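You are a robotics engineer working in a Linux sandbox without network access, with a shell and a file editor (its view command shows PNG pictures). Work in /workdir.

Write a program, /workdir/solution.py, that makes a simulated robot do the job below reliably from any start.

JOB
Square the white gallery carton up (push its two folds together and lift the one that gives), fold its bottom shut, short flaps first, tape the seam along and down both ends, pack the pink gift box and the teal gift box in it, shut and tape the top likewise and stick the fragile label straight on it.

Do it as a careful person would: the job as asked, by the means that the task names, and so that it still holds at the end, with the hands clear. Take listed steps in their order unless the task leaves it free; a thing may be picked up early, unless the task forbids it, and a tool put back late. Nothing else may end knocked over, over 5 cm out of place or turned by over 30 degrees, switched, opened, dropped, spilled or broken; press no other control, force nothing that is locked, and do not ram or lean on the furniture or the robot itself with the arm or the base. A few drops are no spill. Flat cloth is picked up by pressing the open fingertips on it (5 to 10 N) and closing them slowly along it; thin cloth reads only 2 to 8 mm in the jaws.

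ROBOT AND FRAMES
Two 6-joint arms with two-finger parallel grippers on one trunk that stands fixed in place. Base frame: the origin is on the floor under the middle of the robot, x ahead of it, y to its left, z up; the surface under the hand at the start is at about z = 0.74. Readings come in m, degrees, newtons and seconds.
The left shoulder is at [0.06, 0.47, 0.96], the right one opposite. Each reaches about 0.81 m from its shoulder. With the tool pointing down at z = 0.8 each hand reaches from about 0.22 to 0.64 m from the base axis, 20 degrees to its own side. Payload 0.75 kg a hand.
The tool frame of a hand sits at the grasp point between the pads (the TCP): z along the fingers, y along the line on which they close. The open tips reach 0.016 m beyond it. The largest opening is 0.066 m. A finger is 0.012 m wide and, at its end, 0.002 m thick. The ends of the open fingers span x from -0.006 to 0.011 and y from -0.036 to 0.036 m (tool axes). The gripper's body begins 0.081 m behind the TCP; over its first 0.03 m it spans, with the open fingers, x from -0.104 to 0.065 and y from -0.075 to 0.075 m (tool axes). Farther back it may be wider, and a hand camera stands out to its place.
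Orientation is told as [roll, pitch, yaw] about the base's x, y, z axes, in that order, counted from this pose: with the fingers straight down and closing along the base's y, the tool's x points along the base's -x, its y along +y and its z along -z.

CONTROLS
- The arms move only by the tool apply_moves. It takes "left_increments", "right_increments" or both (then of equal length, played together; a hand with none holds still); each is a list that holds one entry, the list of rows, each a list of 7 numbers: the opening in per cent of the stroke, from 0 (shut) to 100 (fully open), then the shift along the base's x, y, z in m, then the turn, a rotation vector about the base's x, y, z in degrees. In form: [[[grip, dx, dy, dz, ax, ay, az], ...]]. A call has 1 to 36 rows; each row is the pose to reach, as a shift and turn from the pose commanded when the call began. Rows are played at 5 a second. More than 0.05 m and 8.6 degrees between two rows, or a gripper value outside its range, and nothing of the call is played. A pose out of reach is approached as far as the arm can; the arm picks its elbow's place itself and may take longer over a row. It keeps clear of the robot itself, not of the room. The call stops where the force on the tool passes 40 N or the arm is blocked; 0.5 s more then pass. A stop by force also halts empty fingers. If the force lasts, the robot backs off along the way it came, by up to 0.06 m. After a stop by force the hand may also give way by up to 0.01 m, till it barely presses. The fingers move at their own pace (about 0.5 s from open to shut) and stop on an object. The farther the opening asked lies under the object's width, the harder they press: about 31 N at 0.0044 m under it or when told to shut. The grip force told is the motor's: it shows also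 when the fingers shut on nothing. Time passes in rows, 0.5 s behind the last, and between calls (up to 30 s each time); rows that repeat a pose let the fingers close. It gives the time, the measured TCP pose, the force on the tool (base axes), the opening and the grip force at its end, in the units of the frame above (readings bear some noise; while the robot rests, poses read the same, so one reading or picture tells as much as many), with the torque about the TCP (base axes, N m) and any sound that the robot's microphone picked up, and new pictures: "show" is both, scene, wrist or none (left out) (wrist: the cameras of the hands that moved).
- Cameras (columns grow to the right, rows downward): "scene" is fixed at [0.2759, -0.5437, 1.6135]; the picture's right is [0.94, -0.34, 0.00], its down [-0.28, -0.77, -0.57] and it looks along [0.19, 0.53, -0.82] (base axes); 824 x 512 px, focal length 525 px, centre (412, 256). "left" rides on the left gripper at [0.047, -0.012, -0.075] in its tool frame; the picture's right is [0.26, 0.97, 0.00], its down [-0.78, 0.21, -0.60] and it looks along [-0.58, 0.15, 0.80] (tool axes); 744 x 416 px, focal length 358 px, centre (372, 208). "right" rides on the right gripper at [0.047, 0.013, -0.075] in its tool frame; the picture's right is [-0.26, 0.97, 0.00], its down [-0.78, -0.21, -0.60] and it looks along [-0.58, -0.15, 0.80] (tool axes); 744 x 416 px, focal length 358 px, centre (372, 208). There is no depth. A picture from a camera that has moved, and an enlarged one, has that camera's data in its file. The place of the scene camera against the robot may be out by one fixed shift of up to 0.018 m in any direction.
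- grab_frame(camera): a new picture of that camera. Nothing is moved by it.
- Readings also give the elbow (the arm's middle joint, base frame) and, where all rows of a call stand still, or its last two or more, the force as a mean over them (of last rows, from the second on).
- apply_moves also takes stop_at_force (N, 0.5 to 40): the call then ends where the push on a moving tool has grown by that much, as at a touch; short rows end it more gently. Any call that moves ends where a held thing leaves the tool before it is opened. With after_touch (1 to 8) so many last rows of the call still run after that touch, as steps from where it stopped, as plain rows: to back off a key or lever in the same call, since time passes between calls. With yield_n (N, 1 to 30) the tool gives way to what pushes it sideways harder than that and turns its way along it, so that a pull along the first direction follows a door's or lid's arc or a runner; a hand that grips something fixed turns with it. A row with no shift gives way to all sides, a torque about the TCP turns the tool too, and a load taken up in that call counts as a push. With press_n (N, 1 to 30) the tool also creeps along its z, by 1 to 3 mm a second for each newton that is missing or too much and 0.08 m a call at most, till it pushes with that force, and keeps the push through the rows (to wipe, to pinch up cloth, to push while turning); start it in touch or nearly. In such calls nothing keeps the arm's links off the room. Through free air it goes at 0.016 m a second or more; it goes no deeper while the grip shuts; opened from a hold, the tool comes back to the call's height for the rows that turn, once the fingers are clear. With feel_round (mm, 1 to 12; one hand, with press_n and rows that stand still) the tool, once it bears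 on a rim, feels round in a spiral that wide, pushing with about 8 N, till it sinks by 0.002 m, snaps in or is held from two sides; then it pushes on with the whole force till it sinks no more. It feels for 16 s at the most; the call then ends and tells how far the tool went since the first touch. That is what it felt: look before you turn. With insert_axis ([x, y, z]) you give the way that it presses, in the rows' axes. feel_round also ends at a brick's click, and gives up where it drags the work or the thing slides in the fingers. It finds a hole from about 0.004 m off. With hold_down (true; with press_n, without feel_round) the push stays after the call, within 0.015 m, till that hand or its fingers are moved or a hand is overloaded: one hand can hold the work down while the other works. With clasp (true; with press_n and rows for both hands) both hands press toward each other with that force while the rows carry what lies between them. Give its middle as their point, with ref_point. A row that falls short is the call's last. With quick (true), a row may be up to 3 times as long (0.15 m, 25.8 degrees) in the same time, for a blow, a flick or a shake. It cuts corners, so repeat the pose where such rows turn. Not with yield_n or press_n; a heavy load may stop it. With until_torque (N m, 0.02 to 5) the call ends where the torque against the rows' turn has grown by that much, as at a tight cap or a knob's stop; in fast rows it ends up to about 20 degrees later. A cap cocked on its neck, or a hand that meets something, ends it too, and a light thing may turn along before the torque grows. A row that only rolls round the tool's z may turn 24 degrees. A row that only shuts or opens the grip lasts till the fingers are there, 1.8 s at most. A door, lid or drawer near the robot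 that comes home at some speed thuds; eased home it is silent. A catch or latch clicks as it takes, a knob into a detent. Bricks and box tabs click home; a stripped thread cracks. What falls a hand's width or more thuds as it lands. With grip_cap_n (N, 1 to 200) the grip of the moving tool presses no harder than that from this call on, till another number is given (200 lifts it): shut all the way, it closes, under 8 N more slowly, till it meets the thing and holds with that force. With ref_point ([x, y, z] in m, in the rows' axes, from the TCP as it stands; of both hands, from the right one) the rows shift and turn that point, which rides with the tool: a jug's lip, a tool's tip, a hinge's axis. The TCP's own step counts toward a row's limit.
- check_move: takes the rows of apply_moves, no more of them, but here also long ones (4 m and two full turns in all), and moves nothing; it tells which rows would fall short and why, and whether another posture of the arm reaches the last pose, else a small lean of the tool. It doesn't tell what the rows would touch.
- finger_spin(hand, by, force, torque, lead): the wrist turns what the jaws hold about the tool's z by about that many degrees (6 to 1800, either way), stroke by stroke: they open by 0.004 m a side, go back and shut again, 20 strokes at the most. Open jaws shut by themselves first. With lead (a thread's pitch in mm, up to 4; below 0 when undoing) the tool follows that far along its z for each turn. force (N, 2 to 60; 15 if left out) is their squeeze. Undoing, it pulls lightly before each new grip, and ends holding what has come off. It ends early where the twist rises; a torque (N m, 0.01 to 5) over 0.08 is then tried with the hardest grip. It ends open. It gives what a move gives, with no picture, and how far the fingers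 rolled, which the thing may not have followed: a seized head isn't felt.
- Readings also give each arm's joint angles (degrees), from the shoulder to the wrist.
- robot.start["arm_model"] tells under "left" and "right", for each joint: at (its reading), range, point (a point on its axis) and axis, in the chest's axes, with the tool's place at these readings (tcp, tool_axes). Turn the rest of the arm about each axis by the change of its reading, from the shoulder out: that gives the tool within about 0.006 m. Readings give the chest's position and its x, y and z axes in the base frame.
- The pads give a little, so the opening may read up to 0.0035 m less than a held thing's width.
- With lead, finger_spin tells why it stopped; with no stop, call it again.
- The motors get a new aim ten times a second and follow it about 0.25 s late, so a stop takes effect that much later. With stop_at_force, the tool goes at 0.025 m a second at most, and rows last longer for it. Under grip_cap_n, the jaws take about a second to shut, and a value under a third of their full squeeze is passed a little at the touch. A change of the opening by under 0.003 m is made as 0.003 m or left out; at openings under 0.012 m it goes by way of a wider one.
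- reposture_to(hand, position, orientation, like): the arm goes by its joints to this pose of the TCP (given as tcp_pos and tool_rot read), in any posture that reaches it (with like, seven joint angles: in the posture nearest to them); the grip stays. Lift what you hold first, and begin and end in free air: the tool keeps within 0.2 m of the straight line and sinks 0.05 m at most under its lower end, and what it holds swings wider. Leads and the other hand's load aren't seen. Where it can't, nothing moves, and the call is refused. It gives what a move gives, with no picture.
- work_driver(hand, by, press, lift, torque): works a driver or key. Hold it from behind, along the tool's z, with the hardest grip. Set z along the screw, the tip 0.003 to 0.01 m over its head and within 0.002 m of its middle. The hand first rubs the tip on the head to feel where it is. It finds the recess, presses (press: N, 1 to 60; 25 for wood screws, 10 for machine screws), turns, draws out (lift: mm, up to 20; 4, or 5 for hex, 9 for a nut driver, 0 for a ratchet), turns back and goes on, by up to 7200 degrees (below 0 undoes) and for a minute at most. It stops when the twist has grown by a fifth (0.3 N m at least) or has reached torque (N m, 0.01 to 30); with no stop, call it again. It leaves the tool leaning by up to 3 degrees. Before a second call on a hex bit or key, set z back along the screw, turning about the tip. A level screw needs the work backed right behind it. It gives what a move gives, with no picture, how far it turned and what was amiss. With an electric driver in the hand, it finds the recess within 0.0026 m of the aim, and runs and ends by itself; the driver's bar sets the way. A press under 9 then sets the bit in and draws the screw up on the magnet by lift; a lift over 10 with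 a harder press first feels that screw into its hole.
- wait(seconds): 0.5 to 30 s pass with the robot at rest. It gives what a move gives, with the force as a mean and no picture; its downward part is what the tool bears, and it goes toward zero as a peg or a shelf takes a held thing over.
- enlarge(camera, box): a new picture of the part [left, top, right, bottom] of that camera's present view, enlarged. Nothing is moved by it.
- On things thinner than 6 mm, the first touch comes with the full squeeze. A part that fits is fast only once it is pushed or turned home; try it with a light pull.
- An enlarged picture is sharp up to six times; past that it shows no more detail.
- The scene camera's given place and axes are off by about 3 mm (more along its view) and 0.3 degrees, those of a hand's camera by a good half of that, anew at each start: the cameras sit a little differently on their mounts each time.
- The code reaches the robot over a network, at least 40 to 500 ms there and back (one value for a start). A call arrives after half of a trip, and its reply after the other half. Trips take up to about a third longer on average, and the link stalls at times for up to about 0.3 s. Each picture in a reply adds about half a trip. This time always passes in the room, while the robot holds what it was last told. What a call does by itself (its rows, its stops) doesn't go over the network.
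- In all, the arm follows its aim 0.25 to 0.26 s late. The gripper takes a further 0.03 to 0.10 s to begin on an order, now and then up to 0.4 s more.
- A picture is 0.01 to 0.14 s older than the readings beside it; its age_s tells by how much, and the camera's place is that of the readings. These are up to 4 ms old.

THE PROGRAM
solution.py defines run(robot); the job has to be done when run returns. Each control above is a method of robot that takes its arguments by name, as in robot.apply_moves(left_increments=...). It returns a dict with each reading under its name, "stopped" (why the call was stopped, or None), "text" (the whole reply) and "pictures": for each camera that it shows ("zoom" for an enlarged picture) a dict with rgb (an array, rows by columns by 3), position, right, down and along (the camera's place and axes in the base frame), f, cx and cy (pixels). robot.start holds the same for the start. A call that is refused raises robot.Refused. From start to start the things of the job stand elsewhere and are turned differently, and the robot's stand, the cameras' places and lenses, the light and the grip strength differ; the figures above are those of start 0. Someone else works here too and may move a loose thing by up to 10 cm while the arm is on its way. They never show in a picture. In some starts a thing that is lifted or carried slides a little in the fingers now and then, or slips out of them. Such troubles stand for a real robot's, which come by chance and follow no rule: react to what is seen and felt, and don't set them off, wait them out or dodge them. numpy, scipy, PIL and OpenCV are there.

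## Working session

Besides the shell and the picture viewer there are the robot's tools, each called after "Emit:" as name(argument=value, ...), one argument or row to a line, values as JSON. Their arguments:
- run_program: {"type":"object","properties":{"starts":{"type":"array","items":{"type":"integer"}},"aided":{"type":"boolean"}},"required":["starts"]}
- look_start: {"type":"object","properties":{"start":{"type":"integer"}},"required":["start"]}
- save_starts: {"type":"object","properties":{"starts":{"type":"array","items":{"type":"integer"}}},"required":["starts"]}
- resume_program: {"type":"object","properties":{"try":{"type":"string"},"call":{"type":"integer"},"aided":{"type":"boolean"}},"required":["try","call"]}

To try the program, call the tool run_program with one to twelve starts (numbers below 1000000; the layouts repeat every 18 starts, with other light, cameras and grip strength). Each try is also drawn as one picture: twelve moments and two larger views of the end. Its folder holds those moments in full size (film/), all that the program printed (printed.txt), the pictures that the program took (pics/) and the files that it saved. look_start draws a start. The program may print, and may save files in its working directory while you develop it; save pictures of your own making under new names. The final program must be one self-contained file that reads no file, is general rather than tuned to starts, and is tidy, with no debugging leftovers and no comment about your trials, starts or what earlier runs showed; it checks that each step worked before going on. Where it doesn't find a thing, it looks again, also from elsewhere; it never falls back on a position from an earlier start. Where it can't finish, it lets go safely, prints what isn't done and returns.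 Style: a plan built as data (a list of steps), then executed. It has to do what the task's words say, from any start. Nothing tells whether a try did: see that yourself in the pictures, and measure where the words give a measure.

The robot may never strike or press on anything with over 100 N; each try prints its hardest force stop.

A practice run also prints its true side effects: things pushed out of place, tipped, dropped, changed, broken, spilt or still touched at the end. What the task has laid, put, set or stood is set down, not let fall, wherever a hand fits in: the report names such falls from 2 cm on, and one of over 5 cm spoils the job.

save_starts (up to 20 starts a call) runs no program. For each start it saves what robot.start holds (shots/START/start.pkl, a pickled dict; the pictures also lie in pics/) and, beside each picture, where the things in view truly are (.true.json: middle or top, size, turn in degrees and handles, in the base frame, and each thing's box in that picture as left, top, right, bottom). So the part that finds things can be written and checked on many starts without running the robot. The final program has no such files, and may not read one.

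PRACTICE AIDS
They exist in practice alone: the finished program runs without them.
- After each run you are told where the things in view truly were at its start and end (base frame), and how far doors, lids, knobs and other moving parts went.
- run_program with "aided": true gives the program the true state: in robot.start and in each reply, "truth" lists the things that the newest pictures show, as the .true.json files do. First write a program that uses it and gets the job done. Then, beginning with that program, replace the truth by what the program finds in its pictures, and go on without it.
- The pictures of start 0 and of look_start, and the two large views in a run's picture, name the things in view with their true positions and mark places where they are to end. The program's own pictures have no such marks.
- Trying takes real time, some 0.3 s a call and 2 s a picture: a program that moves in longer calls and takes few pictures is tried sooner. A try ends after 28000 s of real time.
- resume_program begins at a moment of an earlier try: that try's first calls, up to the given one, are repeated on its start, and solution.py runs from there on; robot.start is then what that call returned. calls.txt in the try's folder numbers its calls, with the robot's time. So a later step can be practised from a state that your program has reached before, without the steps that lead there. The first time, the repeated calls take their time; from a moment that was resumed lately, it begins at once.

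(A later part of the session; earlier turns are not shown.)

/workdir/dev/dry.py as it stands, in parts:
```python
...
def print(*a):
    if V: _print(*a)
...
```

```bash
cd /workdir && cat src/p_job.py src/l_turn.py; ls dev; cat dev/plan.py dev/mk dev/sounds
```

```text
# ------------------------------------------------------------------ the job

FAULTS = Trouble, LookupError, ValueError    # after any of these, the hands are cleared and the step is taken up again


class Job(Packing):
    """Works through the steps, and clears up after those that go wrong."""

    def __init__(self, robot):
        super().__init__(robot)
        self.calibrated = False
        self.things['clutter'] = Thing(Frame(Z * TABLE_TOP), CLUTTER_SHAPE)

    def is_calibrated(self):
        return self.calibrated

    def get_bearings(self):
        self.overview = self.view('scene', self.robot.start['pictures']['scene'])
        self.find_flat_carton()
        self.calibrated = self.calibrate()

    def all_found(self):
        return 'clutter' not in self.things

    def find_things(self):
        wanted = {'gun': Gun(Frame(Z * 0)).on_table(),
                  **{name: Gift(Frame(Z * TABLE_TOP), name.split()[0]) for name in GIFTS},
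                  'feeder': Feeder(Frame(Z * 0)).on_table()}
        for name, thing in wanted.items():
            if name not in self.things:
                self.search(name, thing)
        del self.things['clutter']

    def recover(self, trouble=None):
        """Gets the hands clear and sets down what they hold, except the label while there is hope for it."""
        had_gun = 'gun' not in self.things and self.all_found()
        for h in HANDS:
            if h in self.held and isinstance(trouble, Slipped):
                self.release(h, self.opening[h])
            elif h in self.held and self.held[h].name == 'carton':
                self.go(h, self.aim(h) - Z * (self.carried(h).boxes().lowest() - TABLE_TOP), 0.008)
                self.release(h, 0.03)
        for h in HANDS[::-1]:
            self.withdraw(h)
        for h, held in list(self.held.items()):
            if held.name == 'gun':
                self.lay_gun(held.thing.frame)
            elif held.name != 'label' or trouble is None:
                self.put_down(h, held.thing.frame)
            self.rest(h)
        if had_gun:
            self.things['gun'].tumbled = True
            self.see('gun')

    def achieve(self, step):
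        """Checks, acts and checks again, till the step's aim is met or its attempts are used up."""
        for attempt in range(step.attempts + 1):
            try:
                if step.check(self, *step.arguments):
                    return True
                if attempt < step.attempts:
                    step.act(self, *step.arguments)
                    for h in HANDS:
                        self.withdraw(h)
            except FAULTS as trouble:
                print(f'{step.what}: {trouble}')
                with contextlib.suppress(*FAULTS):
                    self.recover(trouble)
        return False


Step = namedtuple('Step', 'what check act arguments attempts', defaults=((), 4))


def shutting(end):
    return [Step(f'stand the carton with its {end} up', Job.stands, Job.stand, (end, FOLDING_PLACE), 6),
            Step(f'fold the short flaps of the {end}', Job.short_flaps_shut, Job.fold_short_flaps, (), 6),
            Step(f'fold the long flaps of the {end}', Job.long_flaps_folded, Job.fold_long_flaps, (), 6),
            Step(f'tape the {end}', Job.is_taped, Job.tape)]


PLAN = [Step('find the carton and calibrate on it', Job.is_calibrated, Job.get_bearings),
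        Step('find the other things', Job.all_found, Job.find_things),
        Step('square the carton up', Job.is_square, Job.square_up, (), 10),
        *shutting('bottom'),
        Step('turn the carton over', Job.stands, Job.stand, ('top', FILLING_PLACE), 8),
        *[Step(f'pack the {name}', Job.is_packed, Job.pack, (name,), 12) for name in GIFTS],
        *shutting('top'),
        Step('put the gun back', Job.gun_is_home, Job.return_gun),
        Step('lay the label on', Job.is_labelled, Job.lay_label),
        Step('press the label down', Job.label_is_fast, Job.dab_label)]


def run(robot):
    job = Job(robot)
    for i, step in enumerate(PLAN):
        if not job.achieve(step):
            with contextlib.suppress(*FAULTS):
                job.recover()
            print('Not done: ' + '; '.join(later.what for later in PLAN[i:]))
            return
    print('The carton is packed, taped and labelled.')


# --------------------------------------------------------- turning the carton

FOLDING_PLACE = Frame(vec(0.42, -0.15, 0), rz(133))    # where both hands reach all flaps and the whole seam
FILLING_PLACE = Frame(vec(0.44, -0.27, 0), rz(115))    # where the right hand reaches into it
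LID = 0.053    # the outside of the shut flaps, above the carton's middle


class Turning(Squaring):
    """Stands the carton on either end at a place of work."""

    def __init__(self, robot):
        super().__init__(robot)
        self.end = 'bottom'    # the end toward which the carton's z points

    def stands(self, end, place):
        if end != self.end:
            self.end, self.things['carton'] = end, self.things['carton'].from_other_end()
        self.things['carton'] = self.see('carton').facing(place.R[:, 0])
        return self.is_at(place, 0.012, 4)

    def is_at(self, place, distance, degrees):
        frame = self.things['carton'].frame
        return frame.near(place + Z * frame.p[2], distance, degrees)

    def stand(self, _end, place):
        if self.things['carton'].frame.R[2, 2] < -0.7:
            self.tip_over()
        else:
            self.carry(place)

    def low_way(self, goal, clearance):
        """Frames that take the carton to the goal, just clear of the table."""
        carton = self.things['carton']
        return [carton.at(carton.frame.toward(goal, t)).on_table().frame + Z * clearance for t in np.linspace(0, 1, 9)]

    def carry(self, place):
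        """Takes the carton by a flap and the wall under it, and stands it at the place."""
        clearance = 0.002 if self.things['carton'].frame.R[2, 2] > 0.7 else 0.025

        def carrying_the_carton(side, roll, lean, turn):
            carton = self.things['carton']
            grip = carton.wall(side) @ Frame(Z * 0.056, rx(lean) @ tool_axes(-Z, X * roll))
            held = carton.frame.inverse() @ grip
            way = [frame @ held for frame in self.low_way(place @ Frame(Z * 0, rz(turn)), clearance)]
            down = way[-1] - Z * (clearance - 0.001)
            return [backed(grip, 0.1), grip] + way + [down, backed(down, 0.1)]

        def options():
            carton = self.things['carton']
            sides = [side for side in LONG + SHORT if carton.wall(side).R[2, 0] > -0.5 and carton.flaps[side, 1] < 12]
            turns = [turn for turn in (0, 180) if self.room('carton', self.low_way(
                place @ Frame(Z * 0, rz(turn)), clearance)[2:]) > 0.005]
            return [(side, roll, lean, turn)
                    for side in sides for lean in (0, 15, -15) for roll in (1, -1) for turn in turns]

        path = carrying_the_carton(*self.close_in('carton', Way('right', carrying_the_carton, options, 0.03))[0])
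        self.go('right', path[1], 0.015)
        self.take('right', 'carton', (0.0005, 0.008))
        self.go('right', path[2:-2], 0.015, turn=4)
        self.go('right', path[-2], 0.006)
        self.release('right', 0.03)
        self.things['carton'] = self.things['carton'].facing(place.R[:, 0])
        self.go('right', path[-1])

    def tip_over(self):
        """Lays the carton that stands on its open flaps on a long wall, those flaps toward the robot.
        The right hand pushes a short flap aside to take the near long flap by its end."""
        opening, inward = 0.028, 0.034

        def lower():
            return self.things['carton'].from_other_end().facing(FOLDING_PLACE.R[:, 0])

        def steady(yaw, pitch, roll, height=0.0):
            frame = lower().frame
            return placed(frame(0, 0, LID + height), frame.R @ aimed(yaw, pitch, roll), TIP)

        def steadying_the_carton(*option):
            return [steady(*option, 0.04), steady(*option)]

        def at_flap(depth):
            carton = lower()
            y = carton.frame.local(carton.flap(90, -1)(0, 0, 0.04))[1]
            return placed(carton.frame(-0.1035 + depth, y, -0.096), carton.frame.R @ aimed(0, 55), LEAD)

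        def way(x, y):
            turn = lower().frame.inverse() @ self.things['carton'].frame
            return self.low_way(Frame(vec(x, y, 0), rz(90) @ rx(90)) @ turn, 0.012)

        def tipping_the_carton(x, y):
            held = self.things['carton'].frame.inverse() @ at_flap(inward)
            frames = [frame @ held for frame in way(x, y)]
            down = frames[-1] - Z * 0.012
            return [at_flap(-0.025), at_flap(0), at_flap(inward)] + frames + [down, down - Y * 0.06]

        def options():
            return [(x, y)
                    for y in (-0.1, -0.13, -0.16) for x in (0.46, 0.48) if self.room('carton', way(x, y)) > 0.008]

        place, where = self.close_in('carton', Way('right', tipping_the_carton, options, opening), Way(
            'left', steadying_the_carton,
            [(yaw, pitch, roll) for pitch in (60, 45) for yaw in (180, 160) for roll in (0, 180)], 0.05))
        path = tipping_the_carton(*place)
        self.go('left', steady(*where, 0.004), 0.01)
        self.press('left', steady(*where), -Z * 15)
        self.go('right', path[2], 0.004, hold=1)
        self.settle('right')
        self.take('right', 'carton', (0.0005, 0.008))
        self.lift_off('left', 0.06)
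        self.things['carton'] = self.carried('right')
        self.rest('left')
        self.go('right', path[3], 0.008)
        self.go('right', path[4:-2], 0.015, turn=4)
        self.go('right', path[-2], 0.008)
        self.release('right', opening)
        self.go('right', path[-1], 0.01)
        carton = self.things['carton']
        self.things['carton'] = carton.bent({(max(SHORT, key=lambda side: -carton.wall(side).p[1]), 1): 18})
cal1.py
cal2.py
cal3.py
dev3.py
devrig.py
dry.py
drytape.py
ed.py
evalc.py
evalg.py
final
grid.py
kin.py
last
layouts.pkl
lib.py
log
mc.py
mk
mklay.py
mont.py
old
ov.py
ovl.py
plan.py
resume.txt
rig.py
see
sounds
sum
t.py
t2.py
t3.py
t4.py
t5.py
tr.py
x1.py
x2.py
x3.py
x4.py
x5.py
x6.py
x7.py
x8.py
def experiment(g):
    g.troubles=0
    for i,step in enumerate(PLAN):
        if i<getattr(g,'step',0): continue
        if i>=globals().get('UNTIL',99): break
        g.step=i
        def check(g,*a,step=step):
            g.save(); print(f"== {i} {step.what} @{g.n} t{g.reading['time']:.1f}"); return getattr(g,step.check.__name__)(*a)
        if not g.achieve(step._replace(check=check,act=getattr(Dev,step.act.__name__))): print('FAILED'); return
        g.step=i+1
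    print('finished',g.reading['time'])
#!/bin/bash
# mk file [settings...] : builds solution.py with the dev layer; e.g. mk dev/plan.py "RESUME=('078',120)" UNTIL=5
cd /workdir; cat src/[a-y]_*.py dev/dev3.py $1 > solution.py; shift
for a in "$@"; do echo "$a" >> solution.py; done
python3 -m py_compile solution.py && echo built
#!/usr/bin/env python3
"sounds first [last]: what was heard while taping"
import sys,glob,re
a=int(sys.argv[1]); b=int(sys.argv[2]) if len(sys.argv)>2 else 999
for f in sorted(glob.glob('/workdir/runs/*/log.txt')):
    k=f.split('/')[3]
    if not a<=int(k[:3])<=b: continue
    o=''; on=False
    for l in open(f):
        if 'starting_the_strip' in l: on=True; o+='  ['+re.search(r'\[(.*)\]',l).group(1)+' '
        elif on and l.startswith('  gun '): o+='.'
        elif on and l.startswith('== near'): o+='|'
        elif on and 'heard' in l: o+=''.join(w[0].replace('s','S') for w in re.findall(r'rip|snap|thud|click',l))
        elif on and ('laying_the_gun' in l or l.startswith('==')): on=False; o+=']'
    if o: print(k,o)
```

View /workdir/runs/137_start120/film.png

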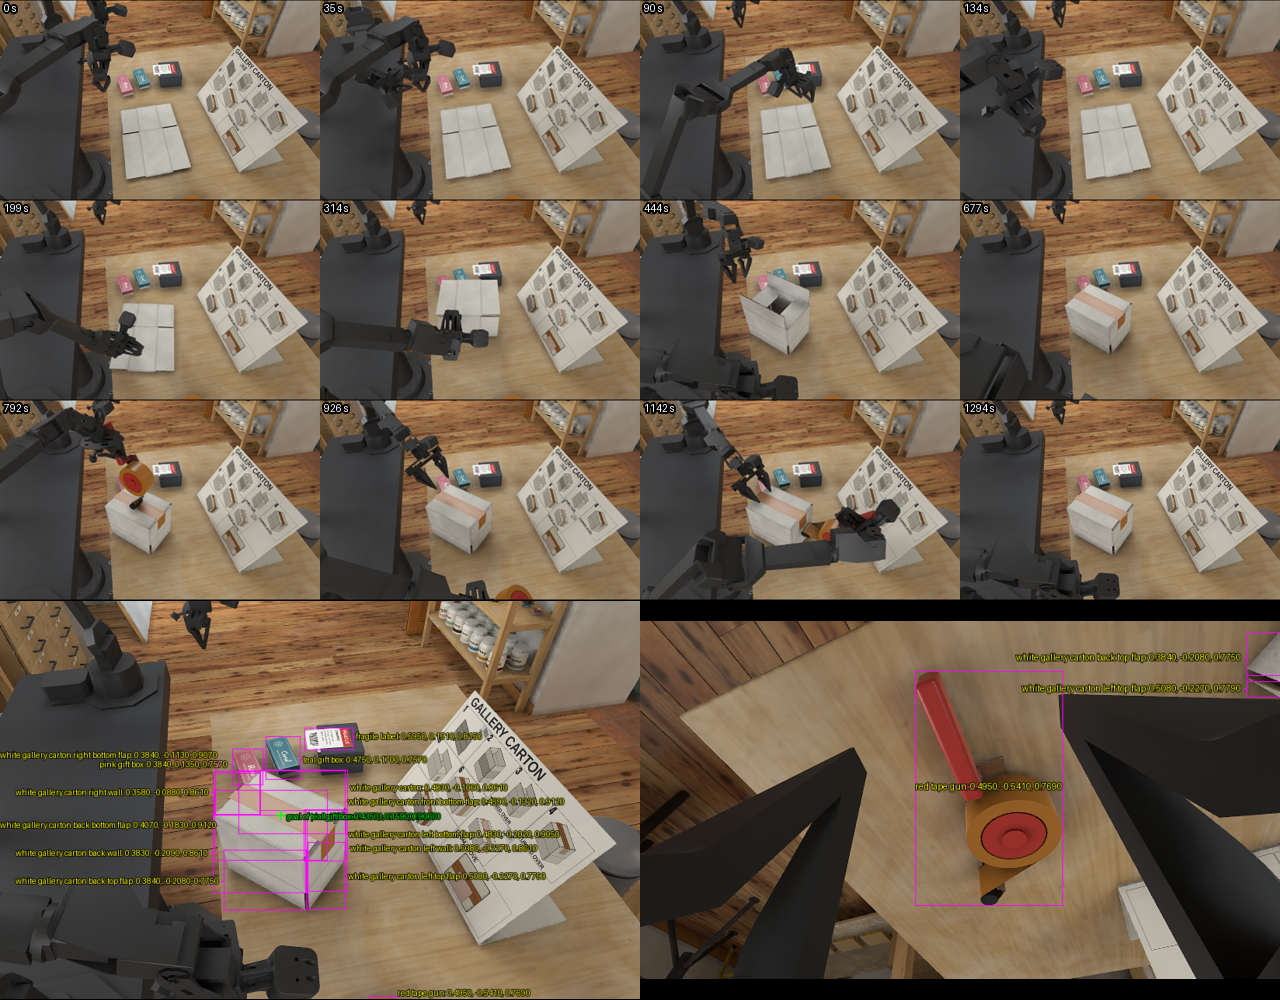

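```bash
cd /workdir && ls runs/137_start120/pics | grep -v json | tail -70 | tr '\n' ' '; echo; tail -130 runs/137_start120/calls.txt | cut -c1-150 | head -60; cat dev/mont.py
```

```text
239_left.png 240_zoom.png 247_zoom.png 248_right.png 249_left.png 266_zoom.png 269_right.png 281_zoom.png 282_left.png 286_zoom.png 287_left.png 289_zoom.png 290_left.png 291_zoom.png 292_left.png 305_zoom.png 306_left.png 333_zoom.png 334_left.png 355_zoom.png 356_zoom.png 357_zoom.png 360_right.png 373_zoom.png 374_left.png 378_zoom.png 379_left.png 381_zoom.png 382_left.png 383_zoom.png 384_left.png 397_zoom.png 398_left.png 422_zoom.png 423_left.png 449_zoom.png 450_zoom.png 451_zoom.png 454_right.png 464_zoom.png 465_left.png 473_zoom.png 474_left.png 476_zoom.png 477_left.png 478_zoom.png 479_left.png 490_zoom.png 491_left.png 515_zoom.png 516_left.png 536_zoom.png 537_zoom.png 538_zoom.png 541_right.png 555_zoom.png 556_left.png 560_zoom.png 561_left.png 563_zoom.png 564_left.png 565_zoom.png 566_left.png 579_zoom.png 580_left.png 604_zoom.png 605_left.png 632_zoom.png 633_zoom.png 634_zoom.png 
446 983.9 s apply_moves
447 986.4 s apply_moves
448 988.8 s apply_moves
449 993.0 s apply_moves
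450 995.5 s apply_moves
451 998.2 s apply_moves
452 1000.6 s apply_moves
453 1002.0 s apply_moves
454 1005.6 s apply_moves
455 1013.5 s apply_moves
456 1015.5 s apply_moves
457 1017.0 s apply_moves
458 1021.6 s apply_moves
459 1023.0 s apply_moves
460 1026.2 s apply_moves
461 1026.5 s enlarge
462 1026.9 s grab_frame
463 1028.8 s apply_moves
464 1029.9 s apply_moves
465 1031.3 s apply_moves
466 1033.3 s apply_moves
467 1035.1 s apply_moves
468 1037.0 s apply_moves
469 1038.8 s apply_moves
470 1046.6 s apply_moves
471 1050.6 s apply_moves
472 1053.8 s apply_moves
473 1058.4 s apply_moves
474 1063.4 s apply_moves
475 1068.2 s apply_moves
476 1073.4 s apply_moves
477 1075.8 s apply_moves
478 1077.3 s apply_moves
479 1084.2 s apply_moves
480 1084.4 s enlarge
481 1085.2 s enlarge
482 1085.7 s enlarge
483 1095.1 s apply_moves
484 1096.1 s apply_moves
485 1096.3 s grab_frame
486 1097.6 s apply_moves
487 1098.6 s apply_moves
488 1099.6 s apply_moves
489 1100.5 s apply_moves
490 1102.3 s apply_moves
491 1103.3 s apply_moves
492 1104.2 s apply_moves
493 1105.2 s apply_moves
494 1109.0 s apply_moves
495 1112.4 s apply_moves
496 1113.7 s apply_moves
497 1118.1 s apply_moves
498 1119.1 s apply_moves
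499 1119.4 s enlarge
500 1119.8 s grab_frame
501 1121.4 s apply_moves
502 1124.5 s apply_moves
503 1127.9 s apply_moves
504 1128.2 s enlarge
505 1128.6 s grab_frame
import sys
from PIL import Image, ImageDraw
def mont(files,out,cols=2,scale=1.0):
    ims=[Image.open(f).convert('RGB') for f in files]
    w=max(i.width for i in ims); h=max(i.height for i in ims)
    w=int(w*scale);h=int(h*scale)
    rows=(len(ims)+cols-1)//cols
    M=Image.new('RGB',(w*cols,h*rows))
    for k,(i,f) in enumerate(zip(ims,files)):
        i=i.resize((int(i.width*scale),int(i.height*scale)),Image.LANCZOS)
        d=ImageDraw.Draw(i); d.rectangle([0,0,130,12],fill=(0,0,0)); d.text((2,0),f.split('/')[-1],fill=(255,255,0))
        M.paste(i,((k%cols)*w,(k//cols)*h))
    M.save(out)
if __name__=='__main__':
    mont(sys.argv[4:],sys.argv[1],int(sys.argv[2]),float(sys.argv[3]))
```

```bash
cd /workdir && python3 dev/mont.py pics/m.png 3 0.6 runs/137_start120/pics/{355,356,357,632,633,634}_zoom.png; cat src/c_view.py; ls runs/137_start127/pics | grep -v json | tail -70 | tr '\n' ' '
```

```text
# ----------------------------------------------------------------- cameras

CAMERA_PLACE = {'left': vec(0.047, -0.012, -0.075), 'right': vec(0.047, 0.013, -0.075)}


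def ramp(x, zero, one):
    return np.clip((x - zero) / (one - zero), 0, 1)


# How well a tint (light, warm, green) agrees with each colour, from 0 to 1.
COLOURS = {
    'white': lambda light, warm, green: (ramp(abs(warm), 0.28, 0.1) * ramp(abs(green), 0.14, 0.08)
                                         * ramp(light, -1.3, -0.9)),
    'grey': lambda light, warm, green: ramp(warm, 0.25, 0.1) * ramp(abs(green), 0.14, 0.08),
    'pink': lambda light, warm, green: ramp(green, -0.05, -0.11) * ramp(warm, 0.85, 0.65) * ramp(light, -1.7, -1.3),
    'teal': lambda light, warm, green: ramp(green - warm, 0.13, 0.24) * ramp(light, -1.7, -1.3),
    'red': lambda light, warm, green: ramp(green, -0.1, -0.25) * ramp(warm, 0.1, 0.35),
    'tape': lambda light, warm, green: ramp(warm, 0.15, 0.35),
    'glowing': lambda light, warm, green: np.maximum(ramp(warm, 0.6, 0.9), ramp(green, -0.06, -0.16)),
}


class View:
    """A picture, with the camera's place as told and as it truly is."""

    def __init__(self, picture, arm=None, q=None):
        self.rgb = np.asarray(picture['rgb'])[..., :3]
        self.f, self.centre = picture['f'], vec(picture['cx'], picture['cy']) - 0.5
        axes = np.column_stack([picture['right'], picture['down'], picture['along']])
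        self.told = Frame(picture['position'], Rotation.from_matrix(axes).as_matrix())
        self.arm, self.q, self.frame = arm, q, self.told
        self.blockers = self.arms = None    # all boxes that stand in the way, and those of the robot
        self.cast = np.zeros(3)

    def camera(self, errors):
        """The camera's true frame, given the errors of its arm or, for the scene camera, its own."""
        if self.arm is None:
            return Frame(self.told.p + errors[:3] / 1000, spin(errors[3:]) @ self.told.R)
        mount = self.arm.nominal(self.q).inverse() @ self.told
        return self.arm.pose(self.q, errors) @ Frame(mount.p + errors[9:12] / 1000, spin(errors[12:]) @ mount.R)

    def project(self, points, frame=None):
        d = (frame or self.frame).local(points)
        return self.centre + self.f * d[..., :2] / np.maximum(d[..., 2:], 1e-3)

    def rays(self, pixels):
        u = (np.asarray(pixels, float) - self.centre) / self.f
        return np.concatenate([u, np.ones_like(u[..., :1])], -1) @ self.frame.R.T

    def within(self, pixels):
        return ((pixels > 1) & (pixels < np.array(self.rgb.shape[1::-1]) - 2)).all(-1)

    def shows(self, points):
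        return self.within(self.project(points)) & ~self.blockers.hide(self.frame.p, points)

    @cached_property
    def unhidden(self):
        rows, columns = np.mgrid[4:self.rgb.shape[0] + 4:8, 4:self.rgb.shape[1] + 4:8]
        rays = self.rays(np.stack([columns, rows], -1).reshape(-1, 2))
        return ~self.arms.hide(self.frame.p, self.frame.p + rays, 9).reshape(rows.shape)

    def open_at(self, pixels):
        """Whether these pixels lie in the picture and clear of the robot."""
        cells = np.clip(pixels // 8, 0, np.array(self.unhidden.shape[::-1]) - 1).astype(int)
        return self.within(pixels) & self.unhidden[cells[..., 1], cells[..., 0]]

    @cached_property
    def tints(self):
        """Per pixel: the logarithms of brightness, of red over blue and of green over both."""
        red, green, blue = cv2.split(np.log(cv2.GaussianBlur(self.rgb.astype(np.float32), (0, 0), 0.7) + 4))
        light = (red + green + blue) / 3
        return cv2.merge([light - np.percentile(light[::4, ::4], 92), red - blue, green - (red + blue) / 2])

    def tint(self, pixels):
        """The tints at a grid of pixels, without the camera's colour cast."""
        if not pixels.size:
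            return np.zeros(pixels.shape[:-1] + (3,))
        return cv2.remap(self.tints, pixels.astype(np.float32), None, cv2.INTER_LINEAR,
                         borderMode=cv2.BORDER_REPLICATE) - self.cast.astype(np.float32)

    def likeness(self, colour, pixels):
        return COLOURS[colour](*np.moveaxis(self.tint(pixels), -1, 0))


222_right.png 236_zoom.png 237_zoom.png 240_zoom.png 241_right.png 254_zoom.png 258_zoom.png 259_right.png 260_left.png 280_zoom.png 283_zoom.png 284_left.png 285_zoom.png 292_zoom.png 293_right.png 294_left.png 309_zoom.png 313_right.png 325_zoom.png 326_left.png 334_zoom.png 335_left.png 337_zoom.png 338_left.png 339_zoom.png 340_left.png 352_zoom.png 353_left.png 378_zoom.png 379_left.png 402_zoom.png 403_zoom.png 404_zoom.png 407_right.png 416_zoom.png 417_left.png 425_zoom.png 426_left.png 428_zoom.png 429_left.png 430_zoom.png 431_left.png 444_zoom.png 445_left.png 472_zoom.png 473_left.png 493_zoom.png 494_zoom.png 495_zoom.png 498_right.png 510_zoom.png 511_left.png 518_zoom.png 519_left.png 521_zoom.png 522_left.png 523_zoom.png 524_left.png 537_zoom.png 538_left.png 564_zoom.png 565_left.png 585_zoom.png 586_zoom.png 587_zoom.png 590_right.png 607_right.png 609_zoom.png 610_zoom.png 611_zoom.png 
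```

View /workdir/pics/m.png

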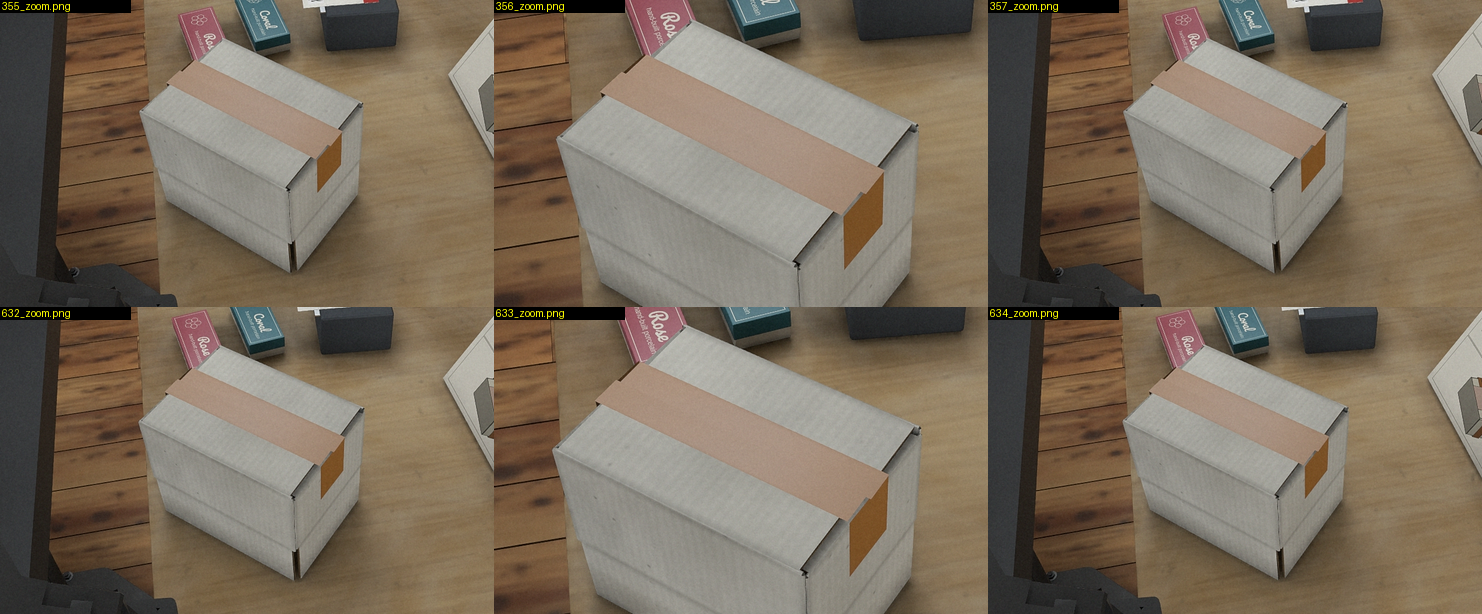

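```bash
cd /workdir && python3 dev/mont.py pics/m.png 3 0.5 runs/137_start127/pics/{237,403,494,586,610}_zoom.png runs/137_start127/pics/607_right.png; python3 - <<'E'
import numpy as np
from PIL import Image
im=np.asarray(Image.open('/workdir/runs/137_start120/pics/356_zoom.png').convert('RGB')).astype(float)
def t(x,y):
    r,g,b=np.log(im[y-3:y+4,x-3:x+4].mean((0,1))+4); return np.round([(r+g+b)/3,r-b,g-(r+b)/2],3)
for p in [(240,150),(400,220),(560,300),(300,290),(480,130),(615,370)]: print(p,t(*p))
E
sed -n 1,253p src/i_eyes.py
```

```text
(240, 150) [ 4.98   0.316 -0.007]
(400, 220) [ 5.026  0.249 -0.011]
(560, 300) [ 4.971  0.295 -0.013]
(300, 290) [5.086 0.052 0.021]
(480, 130) [5.128 0.045 0.019]
(615, 370) [4.312 1.118 0.162]
# ----------------------------------------------------------------- looking

RESTS = [vec(waist, lean, elbow, 0, 180 - lean - elbow, 0) for lean, elbow in ((-15, 125), (-25, 105))
         for waist in range(-50, 71, 20)]
ERROR_SPREAD = np.r_[[1, 1, 1, 3, 3, 4], [4] * 3, [2] * 3, [0.2] * 3]
SCENE_SPREAD = np.r_[[10] * 3, [0.4] * 3]
TABLE_GRID = grid((0.244, 0.72), (-0.74, 0.44), 0.008)
SEARCH_SPOTS = [('right', (0.47, -0.5)), ('left', (0.47, 0.2)), ('right', (0.47, -0.2)), ('left', (0.47, 0)),
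                ('right', (0.33, -0.55)), ('right', (0.56, -0.6)), ('right', (0.35, -0.35))]
NEARBY = grid((-0.12, 0.12), (-0.12, 0.12), 0.008)


def looking(h, point, yaw, pitch, roll, distance):
    """The tool frame from which the hand's camera sees the point clear of the fingers."""
    gaze = unit(vec(-0.66, 0.1 if h == 'left' else -0.1, 0.75))
    return placed(point, aimed(yaw, pitch, roll), CAMERA_PLACE[h] + distance * gaze)


class Eyes(Mover):
    """Takes pictures, and keeps the things' places and the robot's own errors up to date."""

    def __init__(self, robot):
        super().__init__(robot)
        self.held = {}     # hand: what it holds
        self.casts = {}    # each camera's colour cast
        self.overview = None    # a whole picture of the scene camera
        self.views = []         # those of the last glance

    def own_boxes(self, h, q=None):
        return arm_boxes(self.arms[h], self.q(h) if q is None else q, self.tool(h))

    def picture(self, camera, name=None, points=None):
        """A view for finding the named thing; the scene camera's is enlarged round the points."""
        picture = None
        if camera == 'scene' and points is not None:
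            pixels, size = self.overview.project(points), np.array(self.overview.rgb.shape[1::-1])
            middle, half = (pixels.min(0) + pixels.max(0)) / 2, np.ptp(pixels, axis=0) / 2 + 0.05 * self.overview.f
            half = np.minimum(max(half / size) * size, size / 2)
            middle = np.clip(middle, half, size - half)
            box = np.r_[middle - half, middle + half].astype(int).tolist()
            picture = self.call('enlarge', camera='scene', box=box)['pictures']['zoom']
        view = self.view(camera, picture)
        view.arms = Boxes.join([finger_boxes(self.width(h)).at(self.pose(h)) if h == camera else
                                arm_boxes(self.arms[h], self.q(h), hand_boxes(self.width(h))).grown(0.003)
                                for h in HANDS])
        view.blockers = Boxes.join([view.arms] + [thing.boxes() for other_name, thing in self.things.items()
                                                  if other_name not in (name, 'clutter')]
                                   + [load.at(self.pose(h)) for h, load in self.loads.items()
                                      if load is not None and self.held[h].name != name])
        view.cast = self.casts.get(camera, np.zeros(3))
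        return view

    def clear_view(self, points, hands=HANDS):
        """Takes out of the scene camera's way whichever of these arms hides the points."""
        points = points[::max(1, len(points) // 150)]
        for h in hands:
            def hidden(q):
                return self.own_boxes(h, q).grown(0.01).hide(self.overview.frame.p, points).mean()
            if hidden(self.goal[h]) > 0.06:
                self.rest(h, hidden)

    def rest(self, h, cost=lambda q: 0):
        rests = np.array(RESTS)
        free = rests[arm_boxes(self.arms[h], rests, self.tool(h)).gaps(self.surroundings(h), 0.04) > 0.03]
        if not len(free):
            raise Trouble(f'there is no place for the {h} arm to wait')
        self.travel(h, min(free, key=lambda q: cost(q) + abs(q[0] - min(self.goal[h][0], 10)) / 3000))

    def lookouts(self, h, point, distances, facing, within):
        """Joint angles from which the hand's camera sees the point from about this side, the handiest first."""
        def a_look(*option):
            return [looking(h, point, *option)]

        options = [(yaw, pitch, roll, distance) for distance in distances for roll in (0, 60, -60, 120, -120, 180)
                   for pitch in (0, -20, 25, 50) for yaw in range(-90, 91, 30)]
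        options = [o for o in options if unit(a_look(*o)[0](CAMERA_PLACE[h]) - point) @ facing >= cosd(within)]
        ranking = self.choose(h, a_look, options, skip=0)
        return [q[0] for score, _, q in ranking if score > 0.6 * ranking[0][0]]

    def point_camera(self, h, point, distance, facing=Z, within=45):
        opening = STROKE if self.loads[h] is None else None
        self.travel(h, self.lookouts(h, point, [distance], facing, within)[0], opening)
        self.call('wait', seconds=0.5)

    def look(self, h, name, *where):
        self.point_camera(h, *where)
        return self.picture(h, name)

    def survey(self, name, first):
        """Views of the table for finding a thing: this one, then those of the hands from spot after spot."""
        yield first
        for h, spot in SEARCH_SPOTS:
            view = self.look(h, name, vec(*spot, TABLE_TOP), 0.36)
            self.rest(h)
            yield view

    def sight(self, view, carton, spread, reaches):
        """The outline of the flat carton in a view whose camera may be out by this much, or None."""
        middle = carton.frame.p + grid((-0.08, 0.08), (-0.12, 0.12), 0.01)
        middle = middle[view.shows(middle)]
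        if len(middle) < 30:
            return None
        view.cast = view.cast + np.median(view.tint(view.project(middle)[None])[0], 0) * vec(0, 1, 1)
        fit = Fit(lambda p: carton.at(carton.frame.turned(spin(p[:3]), view.frame.p) + p[3:]),
                  np.repeat(spread, 3), [view], reaches)
        return fit.outlines[0] if fit.borne > SURE else None

    def adjust(self, carton, outlines):
        """Finds the errors of arms and cameras, and the carton's place, that explain its outlines."""
        spread = np.r_[ERROR_SPREAD, ERROR_SPREAD, SCENE_SPREAD, 0.02, 0.02, 3]
        points = carton.frame.local(carton.edges()[0])

        def parts(x):
            x = x * spread
            return {'left': x[:15], 'right': x[15:30], None: x[30:36]}, carton.moved(*x[36:])

        def misses(x):
            errors, moved = parts(x)
            offsets = [o.offsets(moved.frame(points), o.view.camera(errors[o.view.arm and o.view.arm.name]))[o.sharp]
                       * np.sqrt(20 / o.sharp.sum()) / 0.0004 for o in outlines]
            return np.concatenate(offsets + [x])

        solution = least_squares(misses, np.zeros(len(spread)), loss='soft_l1', f_scale=3)
        errors, moved = parts(solution.x)
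        for h in HANDS:
            self.arms[h].errors = errors[h]
        self.scene_errors = errors[None]
        self.overview.frame = self.overview.camera(self.scene_errors)
        return moved

    def calibrate(self):
        """Looks at the flat carton from all sides with all cameras. Tells whether it lay still meanwhile."""
        carton, outlines = self.things['carton'], []

        def from_above():
            self.clear_view(carton.edges()[0])
            view = self.picture('scene', 'carton', carton.edges()[0])
            return self.sight(view, carton, (0.4, 0.012), (0.03, 0.012, 0.005))

        first = from_above()
        for h in HANDS:
            point = carton.frame.p + Y * 0.05 * self.arms[h].side
            postures = np.array(self.lookouts(h, point, (0.3, 0.23, 0.38), Z, 58))
            visited, good = [], []
            while len(good) < 6 and len(visited) < 12:
                apart = np.min([np.linalg.norm((postures - q) * vec(2, 1.5, 1.5, 1, 1.5, 0.8), axis=1)
                                for q in visited], axis=0) if visited else -np.arange(len(postures))
                visited.append(postures[np.argmax(apart)])
                self.travel(h, visited[-1], STROKE)
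                self.call('wait', seconds=0.6)
                outline = self.sight(self.picture(h, 'carton'), carton, (4, 0.008), (0.07, 0.03, 0.012, 0.005, 0.003))
                if outline is not None:
                    good.append(outline)
            if len(good) < 5:
                return False
            self.casts[h] = np.median([o.view.cast for o in good], 0)
            outlines += good
            self.rest(h)
        last = from_above()
        if first is None or last is None:
            return False
        _, i, j = np.intersect1d(first.index, last.index, return_indices=True)
        if np.median(np.linalg.norm(first.points[i] - last.points[j], axis=1)) > 0.004:
            return False
        self.casts['scene'] = last.view.cast
        self.things['carton'] = self.adjust(carton, outlines + [first, last])
        return True

    def find_flat_carton(self):
        """The bare wood gives each view's colour cast. The leaflet board is the next white thing behind the carton."""
        table = grid((0.3, 0.7), (-0.45, 0.35), 0.02) + Z * TABLE_TOP
        self.clear_view(table)
        scene = self.picture('scene', 'carton')
        for view in self.survey('carton', scene):
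            wood = np.median(view.tint(view.project(table[view.shows(table)])[None])[0], 0)
            view.cast = view.cast + (wood - vec(0, 0.33, 0.04)) * vec(0, 1, 1)
            guesses = locate([flat_carton().moved(0, 0, turn) for turn in range(-30, 31, 6)], [view], TABLE_GRID, 2)
            fit = max((Fit(lambda p: guess.moved(*p), Thing.spread, [view]) for guess in guesses),
                      key=lambda fit: fit.merit, default=None)
            if fit is not None and fit.borne > 0.5:
                break
        else:
            raise Trouble('the flat carton was not found')
        self.things['carton'], self.casts['scene'] = fit.thing, scene.cast
        x, y, _ = fit.thing.frame.p
        behind = np.arange(x + 0.15, 0.95, 0.005)
        strips = np.stack(np.broadcast_arrays(behind[:, None], y + np.linspace(-0.2, 0.2, 41), TABLE_TOP), -1)
        white = scene.likeness('white', scene.project(strips)).mean(1) > 0.25
        foot = behind[np.argmax(np.r_[white[:-1], True])]
        self.things.setdefault('board', Thing(Frame(vec(foot, 0, TABLE_TOP)), BOARD_SHAPE))

    def match(self, thing, views):
        """The best fit of the thing at its known place or, failing that, anywhere near it."""
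        fit = Fit(thing.varied, thing.spread, views)
        if fit.sure() and fit.borne > 0.88:
            return fit
        for form in thing.forms():
            guesses = locate([form.moved(0, 0, turn) for turn in range(-40, 41, 8)], views, NEARBY, 3)
            rival = best_fit(guesses, views)
            if rival and rival.merit > fit.merit + 0.05:
                fit = rival
            if fit.sure() and fit.borne > 0.85:
                break
        return fit

    def adopt(self, name, views):
        fit = self.match(self.things[name], views)
        if fit.sure():
            self.things[name] = fit.thing
        return fit.sure()

    def glance(self, name, *hands):
        """Tells whether the thing is found with the scene camera and those of these hands, which stay put."""
        points, cameras = self.things[name].edges()[0], hands
        if self.overview.within(self.overview.project(points)).mean() > 0.5:
            self.clear_view(points, [h for h in HANDS if h not in hands])
            cameras = 'scene', *hands
        self.views = [self.picture(camera, name, points) for camera in cameras]
        return bool(cameras) and self.adopt(name, self.views)

    def inspect(self, name):
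        """Tells whether the thing is found with the camera of the nearer hand that is free."""
        middle = self.things[name].edges()[0].mean(0)
        for h in sorted(set(HANDS) - set(self.held), key=lambda h: self.arms[h].side * (-0.1 - middle[1])):
            with contextlib.suppress(NoPosture):
                view = self.look(h, name, middle, 0.33)
                self.rest(h)
                return self.adopt(name, [view])
        return False

    def see(self, name):
        """Finds a thing anew: with the arms out of the way, else from a hand, else all over the table."""
        if not self.glance(name) and not self.inspect(name):
            self.search(name, self.things[name])
        return self.things[name]

    def search(self, name, thing):
        """Looks for a thing all over the table, with the scene camera and then with those of the hands.
        A find that is not plain has to be borne out by a second look."""
        table, known = TABLE_GRID + Z * TABLE_TOP, dict(self.things)
        turns = range(-thing.period // 2, thing.period // 2, 10)
        guesses = [form.moved(0, 0, turn) for form in thing.forms() for turn in turns]
        guesses = [guess.at(guess.frame - guess.frame.p * vec(1, 1, 0)) for guess in guesses]
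        self.clear_view(table)
        for view in self.survey(name, self.picture('scene', name, table)):
            fits = [Fit(guess.varied, guess.spread, [view]) for guess in locate(guesses, [view], TABLE_GRID)]
            fits = [fit for fit in fits if fit.sure() and self.room(name, [fit.thing.frame], fit.thing) > -0.015]
            for fit in sorted(fits, key=lambda fit: -fit.merit):
                self.things[name] = fit.thing
                if fit.borne > 0.96 and view.shows(fit.thing.edges()[0]).mean() > 0.8 or self.inspect(name):
                    return
                self.things = dict(known)
        raise Trouble(f'the {name} was not found')
```

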